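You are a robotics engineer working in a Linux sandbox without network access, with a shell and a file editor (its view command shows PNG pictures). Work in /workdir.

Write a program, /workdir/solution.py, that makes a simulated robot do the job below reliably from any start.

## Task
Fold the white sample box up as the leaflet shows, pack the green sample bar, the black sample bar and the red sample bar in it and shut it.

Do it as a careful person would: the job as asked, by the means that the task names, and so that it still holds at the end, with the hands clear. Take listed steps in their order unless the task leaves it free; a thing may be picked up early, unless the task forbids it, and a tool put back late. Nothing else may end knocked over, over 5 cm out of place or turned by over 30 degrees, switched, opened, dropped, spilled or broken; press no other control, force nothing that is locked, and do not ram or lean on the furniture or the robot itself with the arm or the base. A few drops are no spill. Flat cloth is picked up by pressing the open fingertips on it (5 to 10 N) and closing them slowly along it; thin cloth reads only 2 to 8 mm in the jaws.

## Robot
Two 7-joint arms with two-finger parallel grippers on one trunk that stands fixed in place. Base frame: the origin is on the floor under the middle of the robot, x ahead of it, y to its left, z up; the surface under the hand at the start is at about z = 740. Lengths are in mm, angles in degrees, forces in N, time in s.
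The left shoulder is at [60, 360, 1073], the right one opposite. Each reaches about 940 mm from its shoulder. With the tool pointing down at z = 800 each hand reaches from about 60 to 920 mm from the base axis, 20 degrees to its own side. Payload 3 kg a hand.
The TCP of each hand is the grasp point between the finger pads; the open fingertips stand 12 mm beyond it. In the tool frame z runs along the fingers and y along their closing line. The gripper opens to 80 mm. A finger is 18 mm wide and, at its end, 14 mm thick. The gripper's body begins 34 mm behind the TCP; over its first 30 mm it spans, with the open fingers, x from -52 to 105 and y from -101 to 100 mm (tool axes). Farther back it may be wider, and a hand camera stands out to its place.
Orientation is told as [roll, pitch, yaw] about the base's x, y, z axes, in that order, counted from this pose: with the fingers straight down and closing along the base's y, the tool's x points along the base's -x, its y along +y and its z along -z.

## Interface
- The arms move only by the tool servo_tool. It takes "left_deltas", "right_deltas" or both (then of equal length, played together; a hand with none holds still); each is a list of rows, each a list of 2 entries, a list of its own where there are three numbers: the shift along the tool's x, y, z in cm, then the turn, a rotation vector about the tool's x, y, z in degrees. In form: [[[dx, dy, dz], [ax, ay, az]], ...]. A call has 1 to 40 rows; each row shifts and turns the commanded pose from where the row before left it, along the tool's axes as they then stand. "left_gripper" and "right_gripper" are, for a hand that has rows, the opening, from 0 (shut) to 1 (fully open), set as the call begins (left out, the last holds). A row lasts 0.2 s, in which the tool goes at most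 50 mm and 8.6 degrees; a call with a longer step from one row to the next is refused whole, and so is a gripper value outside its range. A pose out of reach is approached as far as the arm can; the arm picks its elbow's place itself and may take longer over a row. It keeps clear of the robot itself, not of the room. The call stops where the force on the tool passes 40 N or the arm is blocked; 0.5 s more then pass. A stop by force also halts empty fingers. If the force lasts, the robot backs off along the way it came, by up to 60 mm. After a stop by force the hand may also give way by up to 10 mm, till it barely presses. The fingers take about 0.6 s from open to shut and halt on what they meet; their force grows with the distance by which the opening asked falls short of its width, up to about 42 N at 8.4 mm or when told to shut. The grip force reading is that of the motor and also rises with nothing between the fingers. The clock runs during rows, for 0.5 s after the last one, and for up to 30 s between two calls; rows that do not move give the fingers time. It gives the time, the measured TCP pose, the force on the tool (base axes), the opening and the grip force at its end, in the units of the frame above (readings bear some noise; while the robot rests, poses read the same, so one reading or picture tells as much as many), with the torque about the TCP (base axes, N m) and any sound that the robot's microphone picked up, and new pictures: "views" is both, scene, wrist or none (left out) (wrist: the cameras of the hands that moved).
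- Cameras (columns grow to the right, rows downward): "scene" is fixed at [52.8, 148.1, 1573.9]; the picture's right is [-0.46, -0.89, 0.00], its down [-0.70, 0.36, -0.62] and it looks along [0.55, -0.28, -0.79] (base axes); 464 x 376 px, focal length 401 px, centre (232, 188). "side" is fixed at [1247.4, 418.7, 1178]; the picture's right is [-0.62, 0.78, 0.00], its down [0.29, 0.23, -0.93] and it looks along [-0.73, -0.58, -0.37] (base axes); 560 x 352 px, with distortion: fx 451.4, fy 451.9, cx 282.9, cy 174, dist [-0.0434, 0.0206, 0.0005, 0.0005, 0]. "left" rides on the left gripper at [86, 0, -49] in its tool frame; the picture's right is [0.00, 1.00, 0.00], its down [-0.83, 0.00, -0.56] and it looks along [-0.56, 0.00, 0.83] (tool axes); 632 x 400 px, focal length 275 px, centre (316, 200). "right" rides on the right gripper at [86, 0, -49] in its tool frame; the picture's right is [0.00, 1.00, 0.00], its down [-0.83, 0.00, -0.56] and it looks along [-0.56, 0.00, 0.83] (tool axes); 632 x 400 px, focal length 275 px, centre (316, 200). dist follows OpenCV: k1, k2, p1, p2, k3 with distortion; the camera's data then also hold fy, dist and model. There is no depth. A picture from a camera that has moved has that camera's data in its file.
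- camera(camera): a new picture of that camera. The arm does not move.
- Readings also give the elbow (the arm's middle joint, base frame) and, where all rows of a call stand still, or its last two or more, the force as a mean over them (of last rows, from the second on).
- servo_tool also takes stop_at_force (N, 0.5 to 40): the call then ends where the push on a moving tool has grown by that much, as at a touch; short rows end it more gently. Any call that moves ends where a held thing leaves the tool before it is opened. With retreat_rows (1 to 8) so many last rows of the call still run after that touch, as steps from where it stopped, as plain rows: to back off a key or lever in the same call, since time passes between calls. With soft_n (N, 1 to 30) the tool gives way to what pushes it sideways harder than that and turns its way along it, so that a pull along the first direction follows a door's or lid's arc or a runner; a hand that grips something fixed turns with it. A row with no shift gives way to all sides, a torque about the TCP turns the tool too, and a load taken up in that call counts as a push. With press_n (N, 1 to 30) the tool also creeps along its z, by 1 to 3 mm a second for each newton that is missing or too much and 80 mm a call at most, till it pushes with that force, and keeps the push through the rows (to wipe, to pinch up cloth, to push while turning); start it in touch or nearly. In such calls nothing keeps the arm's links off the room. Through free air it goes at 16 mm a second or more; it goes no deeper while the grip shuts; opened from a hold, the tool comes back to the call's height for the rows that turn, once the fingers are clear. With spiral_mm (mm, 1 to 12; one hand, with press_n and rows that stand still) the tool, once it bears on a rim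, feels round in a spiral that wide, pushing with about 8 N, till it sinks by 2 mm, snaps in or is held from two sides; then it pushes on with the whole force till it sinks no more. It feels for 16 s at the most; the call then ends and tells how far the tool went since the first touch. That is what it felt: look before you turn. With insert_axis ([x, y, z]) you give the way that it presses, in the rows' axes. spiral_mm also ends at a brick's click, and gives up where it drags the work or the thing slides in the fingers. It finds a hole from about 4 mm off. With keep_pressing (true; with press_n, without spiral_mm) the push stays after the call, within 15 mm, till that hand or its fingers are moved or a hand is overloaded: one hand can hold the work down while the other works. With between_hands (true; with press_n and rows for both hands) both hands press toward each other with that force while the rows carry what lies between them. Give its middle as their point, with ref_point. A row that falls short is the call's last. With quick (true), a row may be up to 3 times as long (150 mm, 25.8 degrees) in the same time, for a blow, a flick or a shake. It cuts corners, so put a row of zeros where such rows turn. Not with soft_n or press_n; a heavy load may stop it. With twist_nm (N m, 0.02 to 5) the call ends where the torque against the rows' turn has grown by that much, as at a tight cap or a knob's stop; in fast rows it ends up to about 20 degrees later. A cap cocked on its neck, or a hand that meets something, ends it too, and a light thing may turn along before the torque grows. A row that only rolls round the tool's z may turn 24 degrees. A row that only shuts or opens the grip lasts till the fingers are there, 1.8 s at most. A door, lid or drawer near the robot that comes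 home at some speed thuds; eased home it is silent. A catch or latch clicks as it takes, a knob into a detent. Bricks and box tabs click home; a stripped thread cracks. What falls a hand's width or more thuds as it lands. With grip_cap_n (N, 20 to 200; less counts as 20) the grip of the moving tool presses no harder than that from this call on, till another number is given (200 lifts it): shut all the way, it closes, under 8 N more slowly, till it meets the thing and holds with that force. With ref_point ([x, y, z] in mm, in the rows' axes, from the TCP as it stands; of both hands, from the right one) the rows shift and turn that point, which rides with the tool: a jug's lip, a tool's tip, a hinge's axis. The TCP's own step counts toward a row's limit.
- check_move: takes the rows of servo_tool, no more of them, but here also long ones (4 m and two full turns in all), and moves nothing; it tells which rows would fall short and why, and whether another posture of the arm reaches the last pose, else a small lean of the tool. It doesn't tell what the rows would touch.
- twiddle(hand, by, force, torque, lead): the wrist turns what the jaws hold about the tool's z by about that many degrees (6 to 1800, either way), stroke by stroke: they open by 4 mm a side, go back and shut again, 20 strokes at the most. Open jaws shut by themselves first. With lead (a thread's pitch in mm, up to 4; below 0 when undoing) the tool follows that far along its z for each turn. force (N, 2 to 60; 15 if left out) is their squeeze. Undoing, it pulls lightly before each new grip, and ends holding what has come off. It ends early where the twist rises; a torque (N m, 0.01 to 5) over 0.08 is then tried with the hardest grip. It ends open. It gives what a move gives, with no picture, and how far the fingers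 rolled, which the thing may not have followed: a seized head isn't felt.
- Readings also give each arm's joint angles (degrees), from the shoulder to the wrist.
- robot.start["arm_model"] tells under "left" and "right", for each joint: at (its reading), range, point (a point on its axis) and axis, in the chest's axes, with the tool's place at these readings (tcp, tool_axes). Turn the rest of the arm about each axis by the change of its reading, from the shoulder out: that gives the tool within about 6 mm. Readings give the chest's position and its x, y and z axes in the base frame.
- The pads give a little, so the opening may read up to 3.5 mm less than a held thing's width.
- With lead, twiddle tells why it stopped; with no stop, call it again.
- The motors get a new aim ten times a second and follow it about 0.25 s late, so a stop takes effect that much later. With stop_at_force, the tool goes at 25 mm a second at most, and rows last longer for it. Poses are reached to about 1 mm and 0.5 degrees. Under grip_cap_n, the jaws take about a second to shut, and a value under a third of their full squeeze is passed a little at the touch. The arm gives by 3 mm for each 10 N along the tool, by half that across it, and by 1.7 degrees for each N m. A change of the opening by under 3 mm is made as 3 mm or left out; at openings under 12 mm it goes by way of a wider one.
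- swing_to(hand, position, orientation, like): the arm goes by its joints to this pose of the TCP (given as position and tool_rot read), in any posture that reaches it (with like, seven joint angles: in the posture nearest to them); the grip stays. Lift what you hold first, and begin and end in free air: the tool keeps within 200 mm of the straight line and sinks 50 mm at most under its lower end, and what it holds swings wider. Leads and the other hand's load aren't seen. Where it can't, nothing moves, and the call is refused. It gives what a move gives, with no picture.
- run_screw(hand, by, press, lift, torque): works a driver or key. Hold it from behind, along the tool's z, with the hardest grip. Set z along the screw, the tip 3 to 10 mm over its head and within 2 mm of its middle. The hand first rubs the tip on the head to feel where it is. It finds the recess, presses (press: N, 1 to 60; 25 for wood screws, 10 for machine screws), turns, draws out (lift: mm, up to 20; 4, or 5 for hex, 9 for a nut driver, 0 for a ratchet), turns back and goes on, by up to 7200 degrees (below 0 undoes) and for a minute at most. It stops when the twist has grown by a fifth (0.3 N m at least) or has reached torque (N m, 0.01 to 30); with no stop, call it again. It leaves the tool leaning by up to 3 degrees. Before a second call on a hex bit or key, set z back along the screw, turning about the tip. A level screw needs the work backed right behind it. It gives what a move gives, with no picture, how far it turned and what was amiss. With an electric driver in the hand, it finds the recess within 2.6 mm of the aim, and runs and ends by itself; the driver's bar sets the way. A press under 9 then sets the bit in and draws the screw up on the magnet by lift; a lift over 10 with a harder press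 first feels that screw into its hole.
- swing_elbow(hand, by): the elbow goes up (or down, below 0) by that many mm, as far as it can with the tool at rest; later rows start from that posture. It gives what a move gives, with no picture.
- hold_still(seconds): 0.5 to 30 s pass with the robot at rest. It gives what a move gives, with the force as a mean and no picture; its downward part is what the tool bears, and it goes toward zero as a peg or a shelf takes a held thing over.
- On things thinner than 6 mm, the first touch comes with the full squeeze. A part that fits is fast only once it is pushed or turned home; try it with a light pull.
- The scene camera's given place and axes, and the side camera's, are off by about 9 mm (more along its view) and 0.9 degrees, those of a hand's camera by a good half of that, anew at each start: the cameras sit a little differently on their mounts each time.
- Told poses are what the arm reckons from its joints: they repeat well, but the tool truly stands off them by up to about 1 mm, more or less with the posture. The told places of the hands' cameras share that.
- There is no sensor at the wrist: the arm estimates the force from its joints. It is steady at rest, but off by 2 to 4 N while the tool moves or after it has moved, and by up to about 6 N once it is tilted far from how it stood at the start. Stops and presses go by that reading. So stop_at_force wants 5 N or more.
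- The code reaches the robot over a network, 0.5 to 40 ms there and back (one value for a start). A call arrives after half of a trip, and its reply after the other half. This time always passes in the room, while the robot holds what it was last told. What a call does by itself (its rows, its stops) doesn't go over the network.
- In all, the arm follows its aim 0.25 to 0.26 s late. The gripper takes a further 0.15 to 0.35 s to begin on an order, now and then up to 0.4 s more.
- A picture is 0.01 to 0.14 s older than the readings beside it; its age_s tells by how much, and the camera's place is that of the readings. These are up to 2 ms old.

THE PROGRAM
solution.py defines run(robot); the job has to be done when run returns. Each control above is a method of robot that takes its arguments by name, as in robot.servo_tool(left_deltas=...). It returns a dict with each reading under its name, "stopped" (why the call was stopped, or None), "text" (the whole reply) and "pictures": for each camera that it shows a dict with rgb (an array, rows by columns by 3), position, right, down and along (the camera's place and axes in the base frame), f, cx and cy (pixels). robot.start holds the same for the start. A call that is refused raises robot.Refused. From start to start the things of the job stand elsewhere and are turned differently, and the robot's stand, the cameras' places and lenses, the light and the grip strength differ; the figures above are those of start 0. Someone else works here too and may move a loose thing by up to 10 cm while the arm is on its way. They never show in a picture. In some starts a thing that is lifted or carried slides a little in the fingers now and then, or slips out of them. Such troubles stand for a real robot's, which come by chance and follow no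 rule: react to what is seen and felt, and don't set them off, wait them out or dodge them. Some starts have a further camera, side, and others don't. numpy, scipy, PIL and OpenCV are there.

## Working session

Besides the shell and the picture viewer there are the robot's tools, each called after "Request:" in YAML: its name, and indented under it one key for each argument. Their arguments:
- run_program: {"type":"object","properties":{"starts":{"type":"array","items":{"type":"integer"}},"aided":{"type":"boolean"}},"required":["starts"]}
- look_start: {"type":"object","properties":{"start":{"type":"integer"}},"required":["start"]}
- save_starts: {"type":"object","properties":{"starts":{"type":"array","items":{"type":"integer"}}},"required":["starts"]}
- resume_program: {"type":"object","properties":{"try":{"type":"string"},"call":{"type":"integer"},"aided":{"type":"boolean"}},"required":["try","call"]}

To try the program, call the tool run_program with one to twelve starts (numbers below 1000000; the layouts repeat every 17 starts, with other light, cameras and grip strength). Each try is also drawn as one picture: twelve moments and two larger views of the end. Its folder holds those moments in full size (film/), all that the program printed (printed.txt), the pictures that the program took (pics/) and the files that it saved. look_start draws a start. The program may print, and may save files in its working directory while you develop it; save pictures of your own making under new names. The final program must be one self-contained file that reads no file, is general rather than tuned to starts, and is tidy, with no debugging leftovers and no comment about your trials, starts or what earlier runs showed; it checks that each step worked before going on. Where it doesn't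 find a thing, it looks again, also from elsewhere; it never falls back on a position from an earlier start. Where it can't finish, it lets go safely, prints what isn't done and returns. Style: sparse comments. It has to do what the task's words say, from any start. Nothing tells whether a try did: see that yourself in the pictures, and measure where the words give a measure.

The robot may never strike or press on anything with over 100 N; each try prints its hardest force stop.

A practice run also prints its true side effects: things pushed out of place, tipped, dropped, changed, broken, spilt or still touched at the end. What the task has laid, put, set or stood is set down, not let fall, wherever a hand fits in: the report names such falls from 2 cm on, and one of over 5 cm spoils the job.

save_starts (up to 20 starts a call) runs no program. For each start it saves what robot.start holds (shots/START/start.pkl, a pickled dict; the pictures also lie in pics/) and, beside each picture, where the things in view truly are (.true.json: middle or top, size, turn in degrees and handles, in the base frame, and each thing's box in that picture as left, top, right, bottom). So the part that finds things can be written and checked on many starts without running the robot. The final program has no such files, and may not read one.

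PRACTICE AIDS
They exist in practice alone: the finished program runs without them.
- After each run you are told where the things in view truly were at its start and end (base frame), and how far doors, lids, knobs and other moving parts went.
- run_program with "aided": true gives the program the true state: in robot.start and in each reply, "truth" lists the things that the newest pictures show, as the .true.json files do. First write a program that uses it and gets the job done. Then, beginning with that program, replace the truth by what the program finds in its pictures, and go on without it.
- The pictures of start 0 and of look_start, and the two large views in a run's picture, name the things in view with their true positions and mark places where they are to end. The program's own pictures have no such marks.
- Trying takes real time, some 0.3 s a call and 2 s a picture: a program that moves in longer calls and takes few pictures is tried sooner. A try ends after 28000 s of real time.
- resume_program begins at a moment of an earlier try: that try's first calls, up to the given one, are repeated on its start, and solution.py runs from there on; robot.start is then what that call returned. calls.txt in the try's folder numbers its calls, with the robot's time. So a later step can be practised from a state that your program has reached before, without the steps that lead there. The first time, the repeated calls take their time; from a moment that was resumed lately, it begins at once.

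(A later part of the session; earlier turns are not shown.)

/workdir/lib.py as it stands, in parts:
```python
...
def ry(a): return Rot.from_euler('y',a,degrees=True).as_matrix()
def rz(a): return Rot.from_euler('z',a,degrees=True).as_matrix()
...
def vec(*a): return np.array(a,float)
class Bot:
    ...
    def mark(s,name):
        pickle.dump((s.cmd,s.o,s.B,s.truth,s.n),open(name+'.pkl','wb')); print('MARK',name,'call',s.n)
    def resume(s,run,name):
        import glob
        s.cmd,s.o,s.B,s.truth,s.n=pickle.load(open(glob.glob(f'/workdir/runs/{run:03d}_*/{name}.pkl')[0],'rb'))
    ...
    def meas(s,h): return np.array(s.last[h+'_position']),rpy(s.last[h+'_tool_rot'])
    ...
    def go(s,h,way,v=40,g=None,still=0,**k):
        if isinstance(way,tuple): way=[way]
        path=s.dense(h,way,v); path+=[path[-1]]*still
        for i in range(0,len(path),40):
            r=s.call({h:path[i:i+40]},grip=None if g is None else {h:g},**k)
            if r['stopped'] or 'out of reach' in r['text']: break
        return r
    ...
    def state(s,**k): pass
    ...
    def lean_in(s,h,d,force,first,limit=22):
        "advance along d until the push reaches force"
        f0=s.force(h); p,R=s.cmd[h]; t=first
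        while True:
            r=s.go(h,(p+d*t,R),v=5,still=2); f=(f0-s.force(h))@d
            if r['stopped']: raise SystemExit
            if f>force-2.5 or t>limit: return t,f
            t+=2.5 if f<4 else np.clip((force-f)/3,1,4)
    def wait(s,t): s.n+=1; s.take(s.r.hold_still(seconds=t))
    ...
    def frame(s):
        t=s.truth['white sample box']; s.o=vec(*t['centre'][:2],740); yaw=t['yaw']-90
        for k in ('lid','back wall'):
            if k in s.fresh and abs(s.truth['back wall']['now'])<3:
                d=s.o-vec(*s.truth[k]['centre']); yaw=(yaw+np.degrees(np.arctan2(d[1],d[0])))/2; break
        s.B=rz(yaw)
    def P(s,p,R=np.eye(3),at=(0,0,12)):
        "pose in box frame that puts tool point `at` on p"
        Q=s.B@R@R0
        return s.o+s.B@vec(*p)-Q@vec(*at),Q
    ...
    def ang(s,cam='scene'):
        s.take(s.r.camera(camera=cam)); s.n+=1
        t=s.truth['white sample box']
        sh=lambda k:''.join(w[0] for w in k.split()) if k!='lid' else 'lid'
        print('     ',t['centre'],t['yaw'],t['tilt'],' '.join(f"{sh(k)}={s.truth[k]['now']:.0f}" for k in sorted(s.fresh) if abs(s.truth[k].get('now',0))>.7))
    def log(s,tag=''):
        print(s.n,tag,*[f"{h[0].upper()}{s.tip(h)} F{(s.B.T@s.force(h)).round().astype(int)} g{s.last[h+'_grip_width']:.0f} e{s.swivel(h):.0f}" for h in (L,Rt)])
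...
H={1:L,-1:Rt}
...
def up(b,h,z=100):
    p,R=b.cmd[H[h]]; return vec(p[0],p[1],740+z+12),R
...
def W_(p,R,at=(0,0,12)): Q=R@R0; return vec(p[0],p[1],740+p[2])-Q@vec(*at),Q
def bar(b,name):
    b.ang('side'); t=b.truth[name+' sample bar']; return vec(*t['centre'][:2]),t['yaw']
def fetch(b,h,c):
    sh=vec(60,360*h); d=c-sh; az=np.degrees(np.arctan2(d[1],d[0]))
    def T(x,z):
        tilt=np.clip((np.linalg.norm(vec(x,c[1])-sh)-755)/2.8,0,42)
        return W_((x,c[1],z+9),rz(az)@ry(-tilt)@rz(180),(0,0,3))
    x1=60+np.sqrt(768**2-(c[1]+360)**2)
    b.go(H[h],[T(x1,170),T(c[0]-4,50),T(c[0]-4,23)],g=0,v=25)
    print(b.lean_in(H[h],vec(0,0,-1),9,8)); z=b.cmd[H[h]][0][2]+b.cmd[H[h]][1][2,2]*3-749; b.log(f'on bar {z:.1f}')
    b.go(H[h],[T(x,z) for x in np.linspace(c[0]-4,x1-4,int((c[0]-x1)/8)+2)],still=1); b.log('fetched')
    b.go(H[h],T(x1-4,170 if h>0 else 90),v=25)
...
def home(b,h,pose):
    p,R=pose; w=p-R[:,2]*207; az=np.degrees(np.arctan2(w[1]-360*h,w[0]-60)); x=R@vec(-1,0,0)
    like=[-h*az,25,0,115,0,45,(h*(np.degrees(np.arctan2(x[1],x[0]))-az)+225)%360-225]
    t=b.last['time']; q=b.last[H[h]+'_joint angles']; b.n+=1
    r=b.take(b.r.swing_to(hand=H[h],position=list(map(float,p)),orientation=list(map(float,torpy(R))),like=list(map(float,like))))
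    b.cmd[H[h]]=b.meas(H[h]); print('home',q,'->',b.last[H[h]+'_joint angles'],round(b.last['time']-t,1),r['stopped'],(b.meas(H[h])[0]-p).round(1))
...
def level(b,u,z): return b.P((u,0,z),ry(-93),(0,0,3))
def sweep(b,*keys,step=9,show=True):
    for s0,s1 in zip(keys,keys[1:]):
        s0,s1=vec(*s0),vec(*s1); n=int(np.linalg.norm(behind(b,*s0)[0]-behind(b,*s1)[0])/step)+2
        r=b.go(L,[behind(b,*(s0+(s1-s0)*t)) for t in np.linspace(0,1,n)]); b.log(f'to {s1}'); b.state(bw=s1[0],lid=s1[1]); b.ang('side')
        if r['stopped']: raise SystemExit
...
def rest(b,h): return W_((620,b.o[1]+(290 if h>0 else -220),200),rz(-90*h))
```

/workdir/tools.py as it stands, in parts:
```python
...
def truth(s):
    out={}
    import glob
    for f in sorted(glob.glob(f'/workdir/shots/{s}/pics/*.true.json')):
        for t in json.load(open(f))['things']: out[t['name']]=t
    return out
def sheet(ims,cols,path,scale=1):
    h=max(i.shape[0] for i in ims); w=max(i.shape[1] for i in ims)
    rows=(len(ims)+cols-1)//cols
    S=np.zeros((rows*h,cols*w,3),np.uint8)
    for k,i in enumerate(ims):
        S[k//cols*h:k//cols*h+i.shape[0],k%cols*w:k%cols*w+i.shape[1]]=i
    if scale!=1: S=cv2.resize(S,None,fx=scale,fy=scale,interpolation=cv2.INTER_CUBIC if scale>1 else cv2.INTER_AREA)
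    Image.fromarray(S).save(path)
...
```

```bash
cd /workdir
cat > e.py <<'E'
def pack2(b,name,v):
    h=-1; W=H[h]
    for attempt in range(3):
        c,yaw=bar(b,name)
        if np.linalg.norm(c-vec(60,360*h))>782: k=1 if c[1]>0 else -1; fetch(b,k,c); k>0 and b.go(L,rest(b,1)); c,yaw=bar(b,name); print(c,yaw)
        psi=20+(yaw-110)%180; G=lambda z:W_((*c,z),rz(psi))
        b.go(W,[G(90),G(35)],g=62,v=25); r=b.go(W,G(4),stop_at_force=12)
        b.go(W,G(4),g=0,still=5); b.log('grip')
        D=lambda z,v=v:b.P((-3,v,z),rz(180))
        r=b.go(W,[G(58),D(58),D(22)],v=20); b.log('carried')
        if r['stopped']: print(r['stopped']); b.go(W,[up(b,h),rest(b,h)],g=62); continue
        r=b.go(W,D(6),stop_at_force=7); b.log('down')
        b.go(W,b.cmd[W],g=47,still=4); b.go(W,D(65),g=47,v=20); break
    if v<0:
        b.go(W,D(65,0),g=0,still=3); b.go(W,D(30,0),v=15); b.go(W,D(8,0),stop_at_force=10); b.go(W,D(8,0),g=52,still=5); b.go(W,D(65,0),g=44,v=20)
    b.go(W,rest(b,h)); b.ang('scene'); print(b.B.T@(vec(*b.truth[name+' sample bar']['centre'])-b.o),b.truth[name+' sample bar']['yaw'])
def run(robot):
    b=Bot(robot); b.resume(28,'m'); b.state(rs=88,ls=88,rfe=90,lfe=90,rbe=90,lbe=90,fw=90,wt=80,iw=100,lf=97,llw=97,rlw=94,bw=44)
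    for n,v in (('green',41),('black',-41),('red',0)): pack2(b,n,v)
    home(b,-1,rest(b,-1)); home(b,1,rest(b,1)); b.ang('side'); b.frame(); b.mark('o')
    K=lambda u,z:b.P((u,0,z),ry(12)@rz(180),(0,0,3))
    b.go(Rt,[K(100,100),K(100,22),K(89,22)],g=80,v=20)
    b.go(L,[level(b,-330,150),level(b,-270,70)],g=0,v=25); b.log('behind')
    sweep(b,(44,0,120,93,20),(44,0,120,93,0),(70,3,121,93,0),(88,12,123,88,0),(90,40,126,65,0),(90,62,128,48,0),(90,72,129,40,0),(90,80,130,35,0),(90,86,130,30,0),(90,90,130,30,0))
    b.mark('p')
    print(b.lean_in(L,vec(0,0,-1),10,2)); b.log('press'); b.ang('side'); b.wait(5); b.ang('side'); b.mark('q')
    p,R=b.cmd[L]
    for dz in (8,16,30,80): b.go(L,(p+vec(0,0,dz),R),v=8); b.ang('side')
    b.go(Rt,[K(110,22),K(110,120)],v=20); b.wait(5); b.ang('side'); b.ang('scene')
E
cat lib.py e.py > solution.py && python dry.py 12 2>&1 | cut -c1-260 | tail -50
```

```text
(12, 0)
[807.  24.] -118.0
321 [('r', [-30.0, 287.0, 35.0])] [('REACH', 27, [[27.0, 82.0, 0.0, 27.0, -0.0, 66.0, -125.0]])]
322 [('r', [-30.0, 287.0, 4.0])] [('REACH', 30, [[27.0, 85.0, 0.0, 27.0, -0.0, 63.0, -125.0]])]
323 [('r', [-30.0, 287.0, 4.0])] [('REACH', 30, [[27.0, 85.0, 0.0, 27.0, -0.0, 63.0, -125.0]])]
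324 [('r', [-3.0, 41.0, 22.0])] [('REACH', 28, [[35.0, 38.0, -0.0, 111.0, -0.0, 31.0, -55.0]])]
325 [('r', [-3.0, 41.0, 6.0])] [(7, 'body-rs')]
326 [('r', [-3.0, 41.0, 6.0])] [(7, 'body-rs')]
[-30. 287.   9.] -118.0
(12, 0)
[ 825. -121.] -166.0
337 [('r', [115.0, 305.0, 4.0])] [('REACH', 2, [[17.0, 84.0, 0.0, 27.0, -0.0, 69.0, -87.0]])]
338 [('r', [115.0, 305.0, 4.0])] [('REACH', 2, [[17.0, 84.0, 0.0, 27.0, -0.0, 69.0, -87.0]])]
340 [('r', [-3.0, -41.0, 6.0])] [(7, 'body-ls')]
341 [('r', [-3.0, -41.0, 6.0])] [(7, 'body-ls')]
345 [('r', [-3.0, 0.0, 8.0])] [(9, 'body-rs')]
346 [('r', [-3.0, 0.0, 8.0])] [(9, 'body-rs')]
[115. 305.   9.] -166.0
355 [('r', [-3.0, 0.0, 6.0])] [(7, 'body-rs')]
356 [('r', [-3.0, 0.0, 6.0])] [(7, 'body-rs')]
[223. 309.   9.] -4.0
-- o
362 [('l', [-261.0, -0.0, 70.0])] [(-47, 'cam-table'), ('REACH', 175, [[43.0, 98.0, -67.0, 103.0, 63.0, 178.0, 118.0]])]
363 [('l', [-192.0, 0.0, 108.0])] [(-36, 'cam-table'), ('REACH', 194, [[50.0, 95.0, -69.0, 106.0, 63.0, 178.0, 118.0]])]
365 [('l', [-128.0, 0.0, 155.0])] [(-1, 'body-lid'), (-10, 'cam-table'), ('REACH', 200, [[-60.0, 98.0, 78.0, 111.0, 163.0, -32.0, 90.0]]), ('j6', -32)]
367 [('l', [-58.0, 0.0, 168.0])] [(-1, 'body-lf'), ('REACH', 50, [[12.0, 26.0, 0.0, 131.0, 100.0, 84.0, -158.0]]), ('j6', -32)]
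369 [('l', [5.0, -0.0, 144.0])] [(-1, 'body-lid')]
371 [('l', [38.0, -0.0, 108.0])] [(11, 'tip1-block'), (-1, 'body-lid')]
373 [('l', [49.0, -0.0, 88.0])] [(-4, 'tip-1-block'), (10, 'cam-lid')]
375 [('l', [55.0, -0.0, 71.0])] [(-8, 'tip-1-block'), (4, 'cam-lid'), (133, 'l7', 'l7')]
377 [('l', [57.0, -0.0, 57.0])] [(-5, 'mid1-block'), (2, 'cam-lid'), (120, 'l7', 'l7')]
379 [('l', [58.0, -0.0, 48.0])] [(-5, 'block-block'), (-1, 'cam-lid'), (117, 'l7', 'l7')]
-- p
381 [('l', [58.0, -0.0, 43.0])] [(-6, 'block-block'), (0, 'cam-lid'), (117, 'l7', 'l7')]
(12, 0)
-- q
385 [('l', [58.0, -0.0, 51.0])] [(-4, 'block-block'), (0, 'cam-lid'), (118, 'l7', 'l7')]
387 [('l', [58.0, -0.0, 59.0])] [(-4, 'shank-1-block'), (5, 'cam-lid'), (120, 'l7', 'l7')]
389 [('l', [58.0, -0.0, 73.0])] [(-7, 'mid-1-block'), (121, 'l7', 'l7')]
391 [('l', [58.0, -0.0, 123.0])] [(-14, 'tip-1-block'), (124, 'l7', 'l7')]
393 [('r', [108.0, -0.0, 111.0])] [(0, 'block-block'), (137, 'l7', 'l7')]
```

```bash
cd /workdir && python - <<'E'
s=open('e.py').read()
a=s.index("    sweep(b,(44,0,120,93,20)"); z=s.index("    b.mark('p')")
s=s[:a]+"""    sweep(b,(44,0,118,93,20),(44,0,118,93,0),(70,3,119,93,0),(88,12,121,85,0),(90,42,125,52,0))
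    b.go(Rt,[K(100,22),K(110,120),rest(b,-1)],v=20)
    sweep(b,(90,42,125,52,0),(90,62,128,32,0),(90,72,129,22,0),(90,80,130,14,0),(90,86,130,8,0),(90,90,130,5,0))
"""+s[z:]
s=s.replace("    b.go(Rt,[K(110,22),K(110,120)],v=20); b.wait(5)","    b.wait(5)")
open('e.py','w').write(s)
E
cat lib.py e.py > solution.py && python dry.py 12 2>&1 | cut -c1-200 | sed -n '/-- o/,$p'
```

```text
-- o
362 [('l', [-261.0, -0.0, 70.0])] [(-47, 'cam-table'), ('REACH', 175, [[43.0, 98.0, -67.0, 103.0, 63.0, 178.0, 118.0]])]
363 [('l', [-191.0, 0.0, 107.0])] [(-37, 'cam-table'), ('REACH', 195, [[50.0, 95.0, -69.0, 106.0, 63.0, 178.0, 118.0]])]
365 [('l', [-127.0, 0.0, 154.0])] [(-1, 'body-lf'), (-11, 'cam-table'), ('REACH', 201, [[-60.0, 98.0, 78.0, 110.0, 163.0, -32.0, 90.0]]), ('j6', -32)]
367 [('l', [-58.0, 0.0, 165.0])] [(-1, 'body-lf'), ('REACH', 51, [[13.0, 25.0, 0.0, 132.0, 100.0, 80.0, -157.0]]), ('j6', -32)]
369 [('l', [6.0, -0.0, 139.0])] [(-1, 'body-lid')]
372 [('l', [36.0, -0.0, 107.0])] [(-1, 'body-lid')]
-- p
(12, 0)
-- q
```

Request:
resume_program:
  try: "runs/028_start0"
  call: 313
  aided: true

```text
start 0: the program ran to its end; ended at 608 s after 19 calls; force stops 1, the hardest at 40 N; side effects: sample black is still touched; picture: runs/029_start0/film.png
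truly, at the start (base frame, mm): white sample box middle [585.0, -111.0, 741.0], turned 81.0 degrees; green sample bar middle [807.0, 24.0, 749.0], turned -118.0 degrees; white sample box inside top [584.0, -111.0, 743.0], turned 81.0 degrees; black sample bar middle [825.0, -121.0, 749.0], turned -166.0 degrees; red sample bar middle [829.0, -229.0, 749.0], turned -4.0 degrees; sample box leaflet middle [538.0, -405.0, 873.0], turned -177.0 degrees; white sample box left back ear middle [470.0, -212.0, 741.0], turned to 0.0 degrees (shut 90.0, open 0.0); white sample box left side middle [567.0, -228.0, 741.0], turned to 0.0 degrees (shut 90.0, open 0.0); white sample box left lid wing middle [377.0, -187.0, 741.0], turned to 0.0 degrees (shut 90.0, open 0.0); white sample box right side middle [604.0, 6.0, 741.0], turned to 0.0 degrees (shut 90.0, open 0.0); white sample box right back ear middle [507.0, 21.0, 741.0], turned to 0.0 degrees (shut 90.0, open 0.0); white sample box right front ear middle [703.0, -10.0, 741.0], turned to -0.0 degrees (shut 90.0, open 0.0); white sample box left front ear middle [666.0, -243.0, 741.0], turned to -0.0 degrees (shut 90.0, open 0.0); white sample box back wall middle [488.0, -95.0, 741.0], turned to -0.0 degrees (shut 90.0, open 0.0); white sample box lid middle [396.0, -81.0, 741.0], turned to 0.0 degrees (shut 90.0, open 0.0); white sample box right lid wing middle [411.0, 26.0, 741.0], turned to 0.0 degrees (shut 90.0, open 0.0)
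truly, at the end (base frame, mm): white sample box middle [520.0, -6.0, 741.0], turned 0.0 degrees; green sample bar middle [561.0, -5.0, 752.0], turned -180.0 degrees; white sample box inside top [520.0, -5.0, 743.0], turned 0.0 degrees; black sample bar middle [825.0, -121.0, 749.0], turned -166.0 degrees; red sample bar middle [829.0, -229.0, 749.0], turned -4.0 degrees; white marble triangle middle [917.0, -159.0, 749.0], turned 176.0 degrees; black marble square middle [917.0, -67.0, 749.0], turned 176.0 degrees; white sample box lid flap middle [519.0, 191.0, 881.0], turned to 97.5 degrees (shut 90.0, open 0.0); black marble square middle [917.0, -251.0, 749.0], turned -178.0 degrees; green marble diamond middle [995.0, -109.0, 749.0], turned -94.0 degrees; white marble triangle middle [917.0, 26.0, 749.0], turned -5.0 degrees; white sample box right lid wing middle [610.0, 144.0, 834.0], turned to 94.4 degrees (shut 90.0, open 0.0); green marble diamond middle [995.0, -229.0, 749.0], turned -85.0 degrees; white sample box lid middle [519.0, 153.0, 821.0], turned to 0.1 degrees (shut 90.0, open 0.0); red marble diamond middle [995.0, 11.0, 749.0], turned -88.0 degrees; white sample box right side middle [616.0, -6.0, 763.0], turned to 88.8 degrees (shut 90.0, open 0.0)
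truly, parts that move: white sample box left back ear turns from 90 (shut) to 0 (open) degrees: 0 at the start, 0 to 97.2 on the way, 91.9 at the end; white sample box left side turns from 90 (shut) to 0 (open) degrees: 0 at the start, 0 to 88.8 on the way, 88.8 at the end; white sample box left lid wing turns from 90 (shut) to 0 (open) degrees: 0 at the start, 0 to 96.7 on the way, 96.6 at the end; white sample box right side turns from 90 (shut) to 0 (open) degrees: 0 at the start, 0 to 88.8 on the way, 88.8 at the end; white sample box right back ear turns from 90 (shut) to 0 (open) degrees: 0 at the start, 0 to 97.2 on the way, 92.3 at the end; white sample box right front ear turns from 90 (shut) to 0 (open) degrees: -0 at the start, -0 to -0 on the way, -0 at the end; white sample box left front ear turns from 90 (shut) to 0 (open) degrees: -0 at the start, -0 to 90 on the way, 89.5 at the end; white sample box back wall turns from 90 (shut) to 0 (open) degrees: -0 at the start, -0.6 to 90.9 on the way, 43.7 at the end
      [520.0, -6.0, 741.0] 0.0 0 fw=89 iw=97 lfe=90 llw=97 lf=98 rbe=92 rlw=94 rs=89 wt=82
(8, np.float64(8.6))
316 on bar 15.0 L[-28.6 286.   21.3] F[-3 -5  9] g0 e57 R[220.4  99.9 200.6] F[1 0 0] g34 e17
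317 fetched L[-29.  201.7  18. ] F[-1  2  4] g0 e65 R[220.5 100.1 200.4] F[ 1 -1 -1] g34 e17
      [520.0, -6.0, 741.0] 0.0 0 fw=89 iw=97 lfe=90 llw=97 lf=98 rbe=92 rlw=94 rs=89 wt=82
[722.  25.] -118.0
323 grip L[-288.8   98.6  199.8] F[-3 -1  0] g0 e16 R[-30.4 201.    4. ] F[ 0 -2  0] g40 e0
324 carried L[-288.8   98.5  199.9] F[-2  0  1] g0 e16 R[-1.5 40.2 20.8] F[ 1 -2 -2] g40 e36
325 down L[-288.8   98.5  199.8] F[-2  0  1] g0 e16 R[-1.4 40.6  6.9] F[ 0 -1  0] g40 e36
      [520.0, -6.0, 741.0] 0.0 0 fw=89 iw=97 lfe=90 llw=97 lf=98 rbe=92 rlw=94 rs=89 wt=82
[-1. 41. 12.] -180.0
      [520.0, -6.0, 741.0] 0.0 0 fw=89 iw=97 lfe=90 llw=97 lf=98 rbe=92 rlw=94 rs=89 wt=82
   ! 332 stopped in row 3 (right hand): the force on the tool passed its limit at 40 N (the readings are from after the stop); the commanded pose is now the measured one
```

```bash
cd /workdir && tail -8 runs/029_start0/printed.txt; tail -6 runs/029_start0/calls.txt
```

```text
[722.  25.] -118.0
323 grip L[-288.8   98.6  199.8] F[-3 -1  0] g0 e16 R[-30.4 201.    4. ] F[ 0 -2  0] g40 e0
324 carried L[-288.8   98.5  199.9] F[-2  0  1] g0 e16 R[-1.5 40.2 20.8] F[ 1 -2 -2] g40 e36
325 down L[-288.8   98.5  199.8] F[-2  0  1] g0 e16 R[-1.4 40.6  6.9] F[ 0 -1  0] g40 e36
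      [520.0, -6.0, 741.0] 0.0 0 fw=89 iw=97 lfe=90 llw=97 lf=98 rbe=92 rlw=94 rs=89 wt=82
[-1. 41. 12.] -180.0
      [520.0, -6.0, 741.0] 0.0 0 fw=89 iw=97 lfe=90 llw=97 lf=98 rbe=92 rlw=94 rs=89 wt=82
   ! 332 stopped in row 3 (right hand): the force on the tool passed its limit at 40 N (the readings are from after the stop); the commanded pose is now the measured one
327 599.2 s servo_tool
328 601.2 s servo_tool
329 601.2 s camera
330 601.3 s camera
331 606.2 s servo_tool
332 607.5 s servo_tool
```

View /workdir/runs/029_start0/film.png

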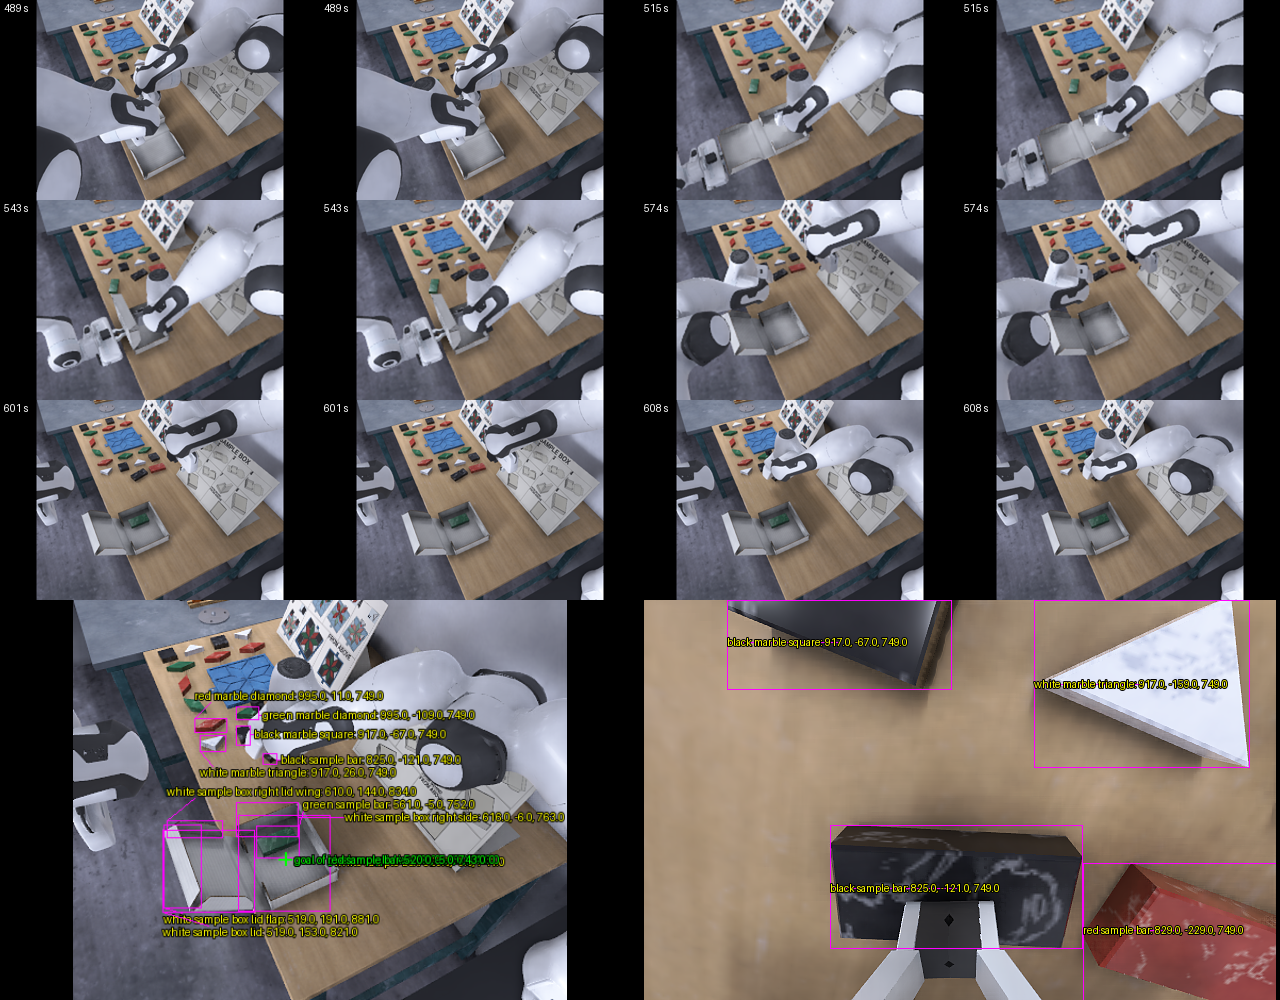

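```bash
cd /workdir && python - <<'E'
s=open('lib.py').read()
s=s.replace("""    print(b.lean_in(H[h],vec(0,0,-1),9,8)); z=""","""    b.go(H[h],T(c[0]-4,10),v=2,stop_at_force=6); b.log('touch'); b.go(H[h],(b.cmd[H[h]][0]-vec(0,0,2),b.cmd[H[h]][1]),still=2); z=""")
open('lib.py','w').write(s)
s=open('e.py').read()
s=s.replace("""    for n,v in (('green',41),('black',-41),('red',0))""","""    b.cmd={h:b.meas(h) for h in (L,Rt)}; b.n=329
    for n,v in (('black',-41),('red',0))""")
open('e.py','w').write(s)
E
cat lib.py e.py > solution.py
```

```text
(no output)
```

Request:
resume_program:
  try: "runs/029_start0"
  call: 329
  aided: true

```text
start 0: the program ran to its end; ended at 709 s after 73 calls; force stops 0; side effects: carton lid is still touched; picture: runs/030_start0/film.png
truly, at the start (base frame, mm): white sample box middle [585.0, -111.0, 741.0], turned 81.0 degrees; green sample bar middle [807.0, 24.0, 749.0], turned -118.0 degrees; white sample box inside top [584.0, -111.0, 743.0], turned 81.0 degrees; black sample bar middle [825.0, -121.0, 749.0], turned -166.0 degrees; red sample bar middle [829.0, -229.0, 749.0], turned -4.0 degrees; sample box leaflet middle [538.0, -405.0, 873.0], turned -177.0 degrees; white sample box left back ear middle [470.0, -212.0, 741.0], turned to 0.0 degrees (shut 90.0, open 0.0); white sample box left side middle [567.0, -228.0, 741.0], turned to 0.0 degrees (shut 90.0, open 0.0); white sample box left lid wing middle [377.0, -187.0, 741.0], turned to 0.0 degrees (shut 90.0, open 0.0); white sample box right side middle [604.0, 6.0, 741.0], turned to 0.0 degrees (shut 90.0, open 0.0); white sample box right back ear middle [507.0, 21.0, 741.0], turned to 0.0 degrees (shut 90.0, open 0.0);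 white sample box right front ear middle [703.0, -10.0, 741.0], turned to -0.0 degrees (shut 90.0, open 0.0); white sample box left front ear middle [666.0, -243.0, 741.0], turned to -0.0 degrees (shut 90.0, open 0.0); white sample box back wall middle [488.0, -95.0, 741.0], turned to -0.0 degrees (shut 90.0, open 0.0); white sample box lid middle [396.0, -81.0, 741.0], turned to 0.0 degrees (shut 90.0, open 0.0); white sample box right lid wing middle [411.0, 26.0, 741.0], turned to 0.0 degrees (shut 90.0, open 0.0)
truly, at the end (base frame, mm): white sample box middle [519.0, -6.0, 741.0], turned 0.0 degrees; green sample bar middle [582.0, -5.0, 752.0], turned 179.0 degrees; white sample box inside top [519.0, -5.0, 743.0], turned 0.0 degrees; black sample bar middle [459.0, -3.0, 752.0], turned 180.0 degrees; red sample bar middle [521.0, -3.0, 752.0], turned 0.0 degrees; white sample box wall top middle [519.0, -80.0, 785.0], turned to 81.9 degrees (shut 90.0, open 0.0); white sample box lid flap middle [519.0, 25.0, 900.0], turned to 97.5 degrees (shut 90.0, open 0.0); white sample box inner wall middle [519.0, -76.0, 764.0], turned to 97.0 degrees (shut 90.0, open 0.0); white sample box front wall middle [519.0, -83.0, 763.0], turned to 89.4 degrees (shut 90.0, open 0.0); white sample box lid middle [519.0, 67.0, 843.0], turned to 57.4 degrees (shut 90.0, open 0.0); white sample box right lid wing middle [610.0, 51.0, 839.0], turned to 94.3 degrees (shut 90.0, open 0.0); white sample box left lid wing middle [429.0, 51.0, 839.0], turned to 96.6 degrees (shut 90.0, open 0.0); white sample box right side middle [615.0, -6.0, 763.0], turned to 89.5 degrees (shut 90.0, open 0.0); white sample box left side middle [422.0, -6.0, 763.0], turned to 89.5 degrees (shut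 90.0, open 0.0); white sample box back wall middle [519.0, 83.0, 759.0], turned to 55.2 degrees (shut 90.0, open 0.0); white sample box right back ear middle [591.0, 67.0, 763.0], turned to 88.9 degrees (shut 90.0, open 0.0)
truly, parts that move: white sample box left back ear turns from 90 (shut) to 0 (open) degrees: 0 at the start, 0 to 91.9 on the way, 91.8 at the end; white sample box left side turns from 90 (shut) to 0 (open) degrees: 0 at the start, 0 to 89.5 on the way, 89.5 at the end; white sample box left lid wing turns from 90 (shut) to 0 (open) degrees: 0 at the start, 0 to 96.6 on the way, 96.6 at the end; white sample box right side turns from 90 (shut) to 0 (open) degrees: 0 at the start, 0 to 89.5 on the way, 89.5 at the end; white sample box right back ear turns from 90 (shut) to 0 (open) degrees: 0 at the start, 0 to 92.3 on the way, 88.9 at the end; white sample box right front ear turns from 90 (shut) to 0 (open) degrees: -0 at the start, -0 to -0 on the way, -0 at the end; white sample box left front ear turns from 90 (shut) to 0 (open) degrees: -0 at the start, -0 to -0 on the way, -0 at the end; white sample box back wall turns from 90 (shut) to 0 (open) degrees: -0 at the start, -0 to 90.7 on the way, 55.2 at the end
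8.  12. 121.  85.   0.] L[-58.8  -0.1 164. ] F[-5  2  2] g0 e76 R[87.6  0.1 12.2] F[ 1 -2 -2] g80 e-40
      [519.0, -6.0, 741.0] 0.0 0 bw=91 fw=89 iw=97 llw=97 ls=89 lid=9 lf=98 rbe=92 rlw=94 rs=89 wt=82
372 to [ 90.  42. 125.  52.   0.] L[  5.9   0.  138.5] F[-3  0  1] g0 e41 R[87.6 -0.1 12.3] F[ 0 -3  0] g80 e-40
      [519.0, -6.0, 741.0] 0.0 0 bw=91 fw=89 iw=97 llw=97 ls=89 lid=42 lf=98 rbe=92 rlw=94 rs=89 wt=82
375 to [ 90.  62. 128.  32.   0.] L[ 35.7  -0.2 105.5] F[-4  0  1] g0 e23 R[220.5 100.8 199.7] F[ 1 -2 -1] g80 e-17
      [519.0, -6.0, 741.0] 0.0 0 bw=91 fw=89 iw=97 llw=97 ls=89 lid=62 lf=98 rbe=92 rlw=94 rs=89 wt=82
377 to [ 90.  72. 129.  22.   0.] L[45.4 -0.  84.8] F[-3  1  1] g0 e5 R[220.4 100.8 199.6] F[ 1 -2 -1] g80 e-17
      [519.0, -6.0, 741.0] 0.0 0 bw=91 fw=89 iw=97 llw=97 ls=89 lid=72 lf=98 rbe=92 rlw=94 rs=89 wt=82
379 to [ 90.  80. 130.  14.   0.] L[51.6  0.5 67.8] F[-2  0  1] g0 e-8 R[220.5 100.9 199.6] F[ 1 -2 -2] g80 e-17
      [519.0, -6.0, 741.0] 0.0 0 bw=91 fw=89 iw=97 llw=97 ls=89 lid=80 lf=98 rbe=92 rlw=94 rs=89 wt=82
381 to [ 90.  86. 130.   8.   0.] L[53.3 -0.3 53.5] F[-2  0  1] g0 e-17 R[220.3 100.9 199.6] F[ 1 -2 -1] g80 e-17
      [519.0, -6.0, 741.0] 0.0 0 bw=91 fw=89 iw=97 llw=97 ls=89 lid=86 lf=98 rbe=92 rlw=94 rs=89 wt=82
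383 to [ 90.  90. 130.   5.   0.] L[53.6  0.8 44.7] F[ 0 -2  1] g0 e-22 R[220.6 100.8 199.7] F[ 1 -2 -1] g80 e-17
      [519.0, -6.0, 741.0] 0.0 0 bw=91 fw=89 iw=97 llw=97 ls=89 lid=90 lf=98 rbe=92 rlw=94 rs=89 wt=82
MARK p call 384
(np.float64(8.833333333333334), np.float64(8.6))
388 press L[53.5  0.8 40.8] F[-5 -4 10] g0 e-22 R[220.4 100.7 199.8] F[ 1 -2 -1] g80 e-17
      [519.0, -6.0, 741.0] 0.0 0 bw=91 fw=89 iw=97 llw=97 ls=90 lid=92 lf=98 rbe=92 rlw=94 rs=90 wt=82
      [519.0, -6.0, 741.0] 0.0 0 bw=91 fw=89 iw=97 llw=97 ls=90 lid=92 lf=98 rbe=92 rlw=94 rs=90 wt=82
MARK q call 391
      [519.0, -6.0, 741.0] 0.0 0 bw=90 fw=89 iw=97 llw=97 ls=90 lid=92 lf=98 rbe=91 rlw=94 rs=90 wt=82
      [519.0, -6.0, 741.0] 0.0 0 bw=89 fw=89 iw=97 llw=97 ls=90 lid=89 lf=98 rbe=91 rlw=94 rs=90 wt=82
      [519.0, -6.0, 741.0] 0.0 0 bw=88 fw=89 iw=97 llw=97 ls=90 lid=84 lf=98 rbe=91 rlw=94 rs=90 wt=82
      [519.0, -6.0, 741.0] 0.0 0 bw=55 fw=89 iw=97 llw=97 ls=90 lid=57 lf=98 rbe=89 rlw=94 rs=90 wt=82
      [519.0, -6.0, 741.0] 0.0 0 bw=55 fw=89 iw=97 llw=97 ls=90 lid=57 lf=98 rbe=89 rlw=94 rs=90 wt=82
      [519.0, -6.0, 741.0] 0.0 0 bw=55 fw=89 iw=97 llw=97 ls=90 lid=57 lf=98 rbe=89 rlw=94 rs=90 wt=82
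```

```bash
cd /workdir
grep -n MARK runs/030_start0/printed.txt; ls v | head -60
```

```text
23:MARK o call 363
43:MARK p call 384
48:MARK q call 391
a.png
b.png
c.png
```

```bash
cd /workdir && ls runs/001*/pics runs/002*/pics 2>/dev/null | head -60
```

```text
runs/002_start0/pics:
000_left.json
000_left.png
000_right.json
000_right.png
000_scene.json
000_scene.png
000_side.json
000_side.png
002_left.json
002_left.png
003_left.json
003_left.png
005_left.json
005_left.png
006_left.json
006_left.png
007_left.json
007_left.png
009_left.json
009_left.png
010_left.json
010_left.png
011_left.json
011_left.png
013_left.json
013_left.png
014_left.json
014_left.png
015_left.json
015_left.png
```

```bash
cd /workdir && ls runs | head -3; python - <<'E'
from tools import *
import glob
fs=sorted(glob.glob('runs/00[12]_*/pics/*_left.png')+glob.glob('runs/001_*/pics/*_right.png'))
print(fs)
sheet([np.array(Image.open(f).convert('RGB')) for f in fs],4,'v/a.png',.5)
E
```

```text
002_start0
003_start0
004_start0
['runs/002_start0/pics/000_left.png', 'runs/002_start0/pics/002_left.png', 'runs/002_start0/pics/003_left.png', 'runs/002_start0/pics/005_left.png', 'runs/002_start0/pics/006_left.png', 'runs/002_start0/pics/007_left.png', 'runs/002_start0/pics/009_left.png', 'runs/002_start0/pics/010_left.png', 'runs/002_start0/pics/011_left.png', 'runs/002_start0/pics/013_left.png', 'runs/002_start0/pics/014_left.png', 'runs/002_start0/pics/015_left.png']
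```

View /workdir/v/a.png

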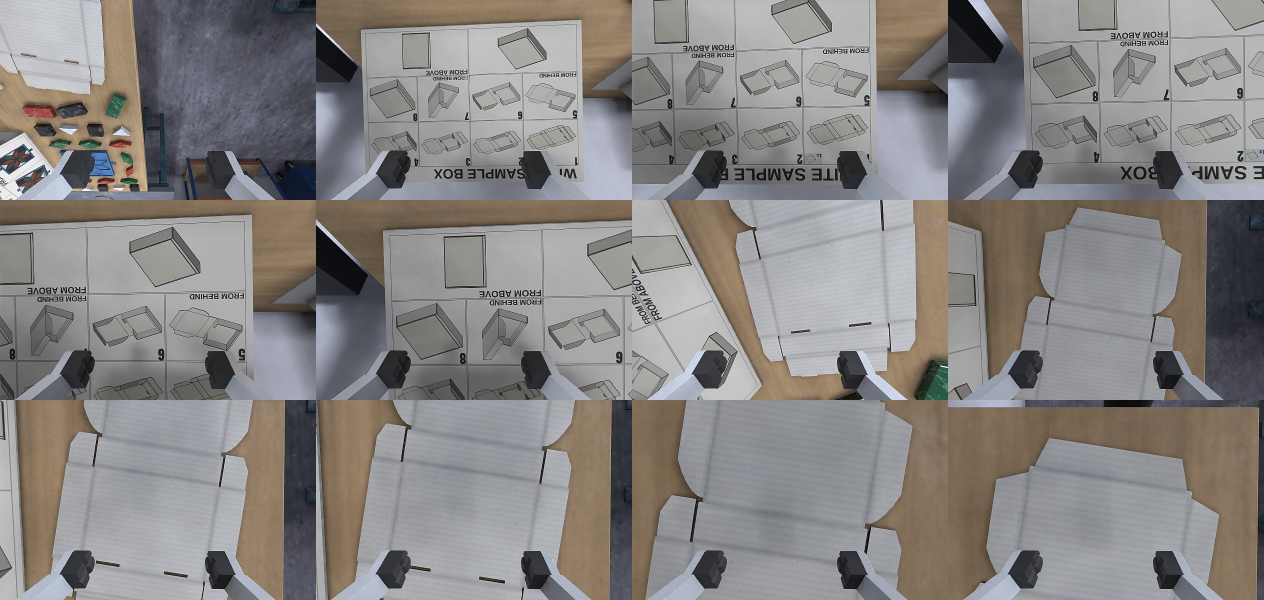

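```bash
cd /workdir && python - <<'E'
from tools import *
a=np.array(Image.open('runs/002_start0/pics/007_left.png').convert('RGB'))[::-1,::-1]
b=np.array(Image.open('runs/002_start0/pics/006_left.png').convert('RGB'))[::-1,::-1]
sheet([a[60:340,0:520],b[60:340,110:630]],1,'v/a.png',2.2)
E
```

```text
(no output)
```

View /workdir/v/a.png

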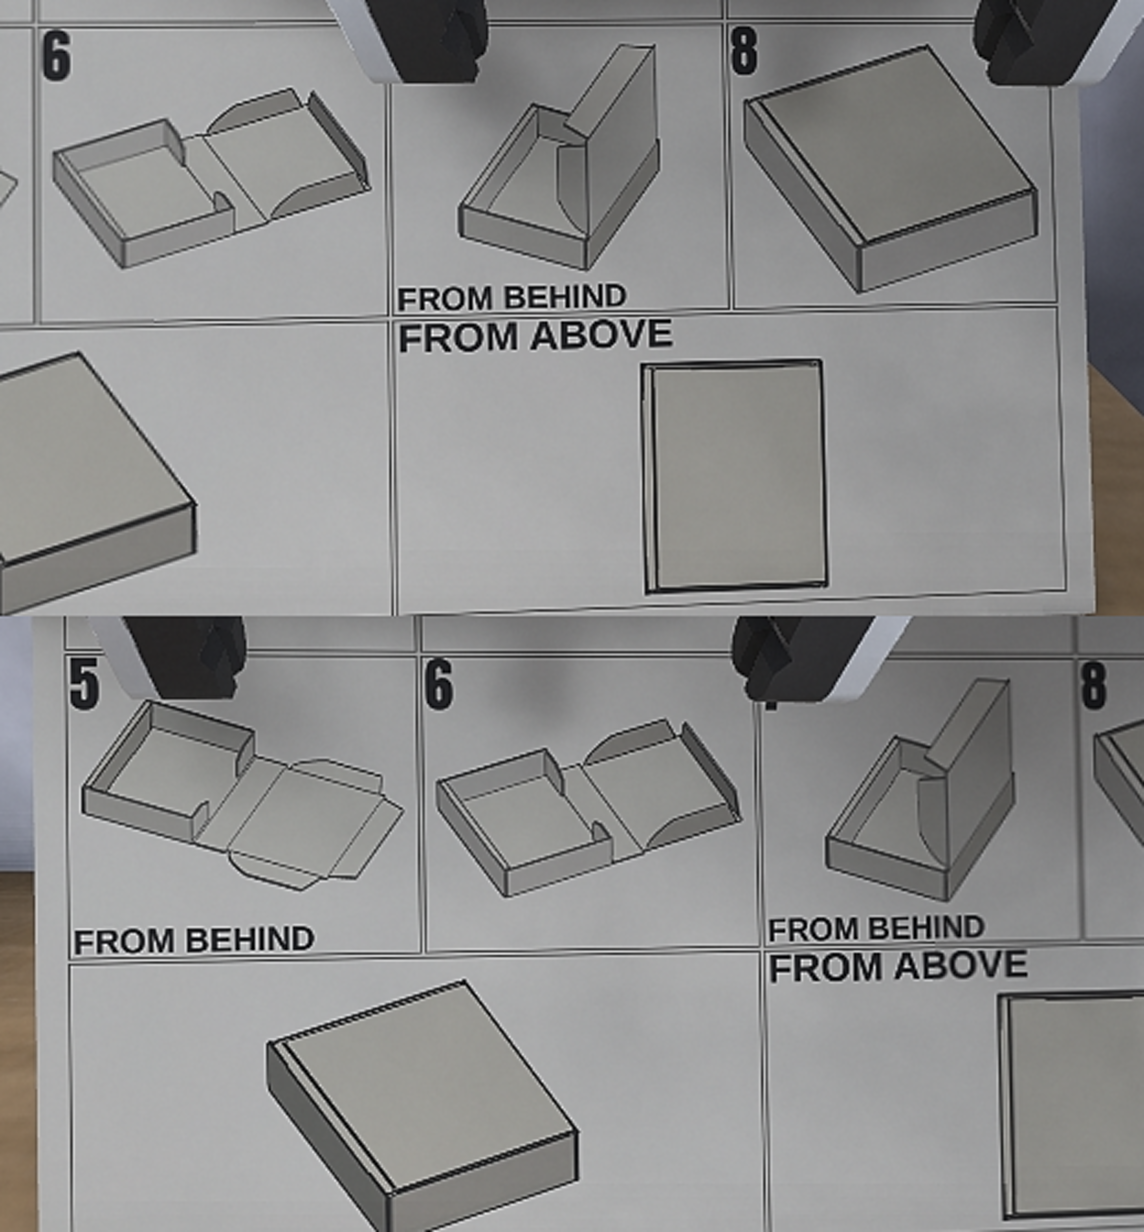

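```bash
cd /workdir && for r in 021 022 024; do echo "== $r"; sed -n '/^def run/,$p' runs/${r}_start0/solution.py; done; grep -h "lf=\|llw\|rlw" runs/021_start0/printed.txt runs/022_start0/printed.txt | cut -c1-150 | head -20
```

```text
== 021
def run(robot):
    b=Bot(robot); b.resume(20,'h'); b.state(rs=88,ls=88,rfe=90,lfe=90,rbe=80,lbe=80,fw=90,wt=80,iw=100)
    b.log(); b.elbows()
    turn(b,'flap',165); b.state(lf=95); b.mark('i')
    turn(b,1,165); b.state(rlw=95)
    turn(b,-1,165); b.mark('j')
== 022
def run(robot):
    b=Bot(robot); b.resume(21,'j'); b.state(rs=88,ls=88,rfe=90,lfe=90,rbe=80,lbe=80,fw=90,wt=80,iw=100,lf=97,llw=97)
    b.log()
    b.go(L,park(b,1,u=-200))
    pose=pinch(b,-1); shift(b,-1,pose,(582,-10),0); unpinch(b,-1,pose); b.ang('side'); b.frame()
    b.go(Rt,park(b,-1,u=-120)); b.elbows()
    turn(b,1,155); b.state(rlw=92); b.mark('k')
    pose=pinch(b,-1,-10)
    F=lambda u,z,lam=0:FW(b,u,z,lam,0,'C',10)
    E=lambda u,z,lam=0:b.P((u,10,z),ry(lam)@along(1),(0,14,12))
    b.go(L,[E(-290,100),E(-285,10),E(-283,0)],g=0,v=22)
    b.go(L,E(-268,0),v=5,still=2); b.log('near'); b.ang('side')
    print(b.lean_in(L,b.B@vec(1,0,0),9,4)); b.log('push'); b.ang('side')
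    def way(t):
        a=np.interp(t,(0,20,90),(0,8,75)); u,z=lidpt(a,t-a)
        return E(u+np.interp(t,(0,30,90),(3.5,3,0)),z-np.interp(t,(0,30,90),(1.5,6,14)),-np.interp(t,(0,5,25,60,90),(0,0,15,15,0)))
    for t0,t1 in ((1,12),(14,30),(33,60),(63,90)):
        r=b.go(L,[way(t) for t in np.arange(t0,t1+1,1 if t0==1 else 2 if t0==14 else 3)],stop_at_force=20); b.log(f'lift {t1}'); b.ang('side')
        if r['stopped']: raise SystemExit
    b.mark('l')
== 024
def run(robot):
    b=Bot(robot); b.resume(22,'k'); b.state(rs=88,ls=88,rfe=90,lfe=90,rbe=80,lbe=80,fw=90,wt=80,iw=100,lf=97,llw=97,rlw=94)
    b.elbows()
    pose=pinch(b,1,55,20,18); tuck(b,-1); unpinch(b,1,pose)
    b.both({H[k]:[up(b,k),park(b,k,u=-120)] for k in H}); b.elbows(); b.ang('side'); b.frame()
    pose=pinch(b,-1,-55,20,18); tuck(b,1); b.ang('side'); b.mark('k2')
    V=55
    E=lambda u,z,lam=0:b.P((u,V,z),ry(lam)@along(1),(0,14,12))
    b.go(L,[E(-290,100),E(-285,10),E(-283,0)],g=0,v=22)
    b.go(L,E(-266,0),v=5,still=2); b.log('near')
    print(b.lean_in(L,b.B@vec(1,0,0),8,4)); b.log('push')
    def way(t):
        a=np.interp(t,(0,20,60),(0,8,25)); u,z=lidpt(a,t-a)
        return E(u+3,z-np.interp(t,(0,30),(1.5,5)),-np.interp(t,(0,5,25,60),(0,0,15,45)))
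    r=b.go(L,[way(t) for t in [*range(1,12),*range(12,61,3)]],stop_at_force=20); b.log('lift'); b.state(bw=22,lid=38); b.ang('side')
    b.go(L,[lid_pose(b,22,40,r,-48,V) for r in (135,125,118)],v=8); b.log('hook'); b.state(bw=22,lid=40); b.ang('side')
    for a0,a1 in ((25,49),(52,76)):
        r=b.go(L,[lid_pose(b,a,np.interp(a,(22,76),(40,35)),np.interp(a,(22,50),(118,122)),np.interp(a,(22,76),(-48,-15)),V,lean=np.interp(a,(22,50),(0,15))) for a in range(a0,a1+1,3)]); b.log(f'sweep {a1}'); b.state(bw=a1,lid=38); b.ang('side')
    b.mark('l')
      [583.0, -32.0, 742.0] 89.0 0 iw=95 lbe=78 ls=89 lf=73 rbe=78 rs=89 wt=84
      [583.0, -32.0, 742.0] 89.0 0 iw=95 lbe=78 ls=89 lf=166 rbe=78 rs=89 wt=84
      [582.0, -33.0, 742.0] 89.0 0 lbe=78 ls=89 lf=98 rbe=78 rfe=90 rs=89
      [582.0, -32.0, 742.0] 90.0 0 iw=95 lbe=78 ls=89 lf=98 rbe=78 rlw=6 rs=89 wt=84
      [582.0, -32.0, 742.0] 90.0 0 iw=95 lbe=78 ls=89 lf=98 rbe=78 rlw=6 rs=89 wt=84
      [582.0, -32.0, 742.0] 90.0 0 lbe=78 ls=89 lf=98 rbe=78 rfe=90 rlw=6 rs=89
      [584.0, -32.0, 742.0] 89.0 0 iw=95 lbe=78 llw=77 ls=89 lf=98 rbe=78 rfe=90 rlw=6 rs=89
      [583.0, -33.0, 742.0] 88.0 0 iw=95 lbe=78 llw=165 ls=89 lf=98 rbe=78 rfe=90 rlw=6 rs=89
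      [582.0, -33.0, 742.0] 89.0 0 lbe=78 llw=97 ls=89 lf=98 rbe=78 rfe=90 rlw=6 rs=89
      [581.0, -11.0, 742.0] 90.0 0 fw=89 iw=96 lbe=78 ls=89 lf=98 rbe=78 rlw=6 rs=89 wt=83
      [582.0, -11.0, 742.0] 90.0 0 iw=96 lbe=78 llw=97 ls=89 lf=98 rbe=78 rlw=83 rs=89 wt=83
      [581.0, -9.0, 742.0] 91.0 0 iw=96 lbe=78 llw=97 ls=89 lf=98 rbe=78 rlw=161 rs=89 wt=83
      [581.0, -9.0, 742.0] 91.0 0 lbe=78 llw=97 ls=89 lf=98 rbe=78 rlw=94 rs=89 wt=83
      [580.0, -9.0, 742.0] 91.0 0 fw=90 iw=97 lbe=78 llw=97 ls=89 lf=104 rbe=78 rlw=94 rs=89 wt=84
      [582.0, -9.0, 742.0] 91.0 0 fw=90 iw=97 lbe=78 llw=97 ls=89 lf=110 rbe=78 rlw=94 rs=89 wt=84
      [582.0, -9.0, 742.0] 91.0 0 bw=5 fw=90 iw=97 lbe=78 llw=97 ls=89 lid=6 lf=101 rlw=94 rs=89 wt=83
      [582.0, -10.0, 742.0] 91.0 0 bw=13 fw=90 iw=97 lbe=78 llw=97 ls=89 lid=18 lf=99 rlw=94 rs=89 wt=83
      [580.0, -9.0, 744.0] 91.0 1 bw=15 fw=90 iw=97 lbe=78 llw=97 ls=89 lid=51 lf=98 rlw=94 rs=89 wt=84
      [580.0, -9.0, 744.0] 91.0 1 bw=14 fw=90 iw=97 lbe=78 llw=97 ls=89 lid=51 lf=98 rlw=94 rs=89 wt=84
```

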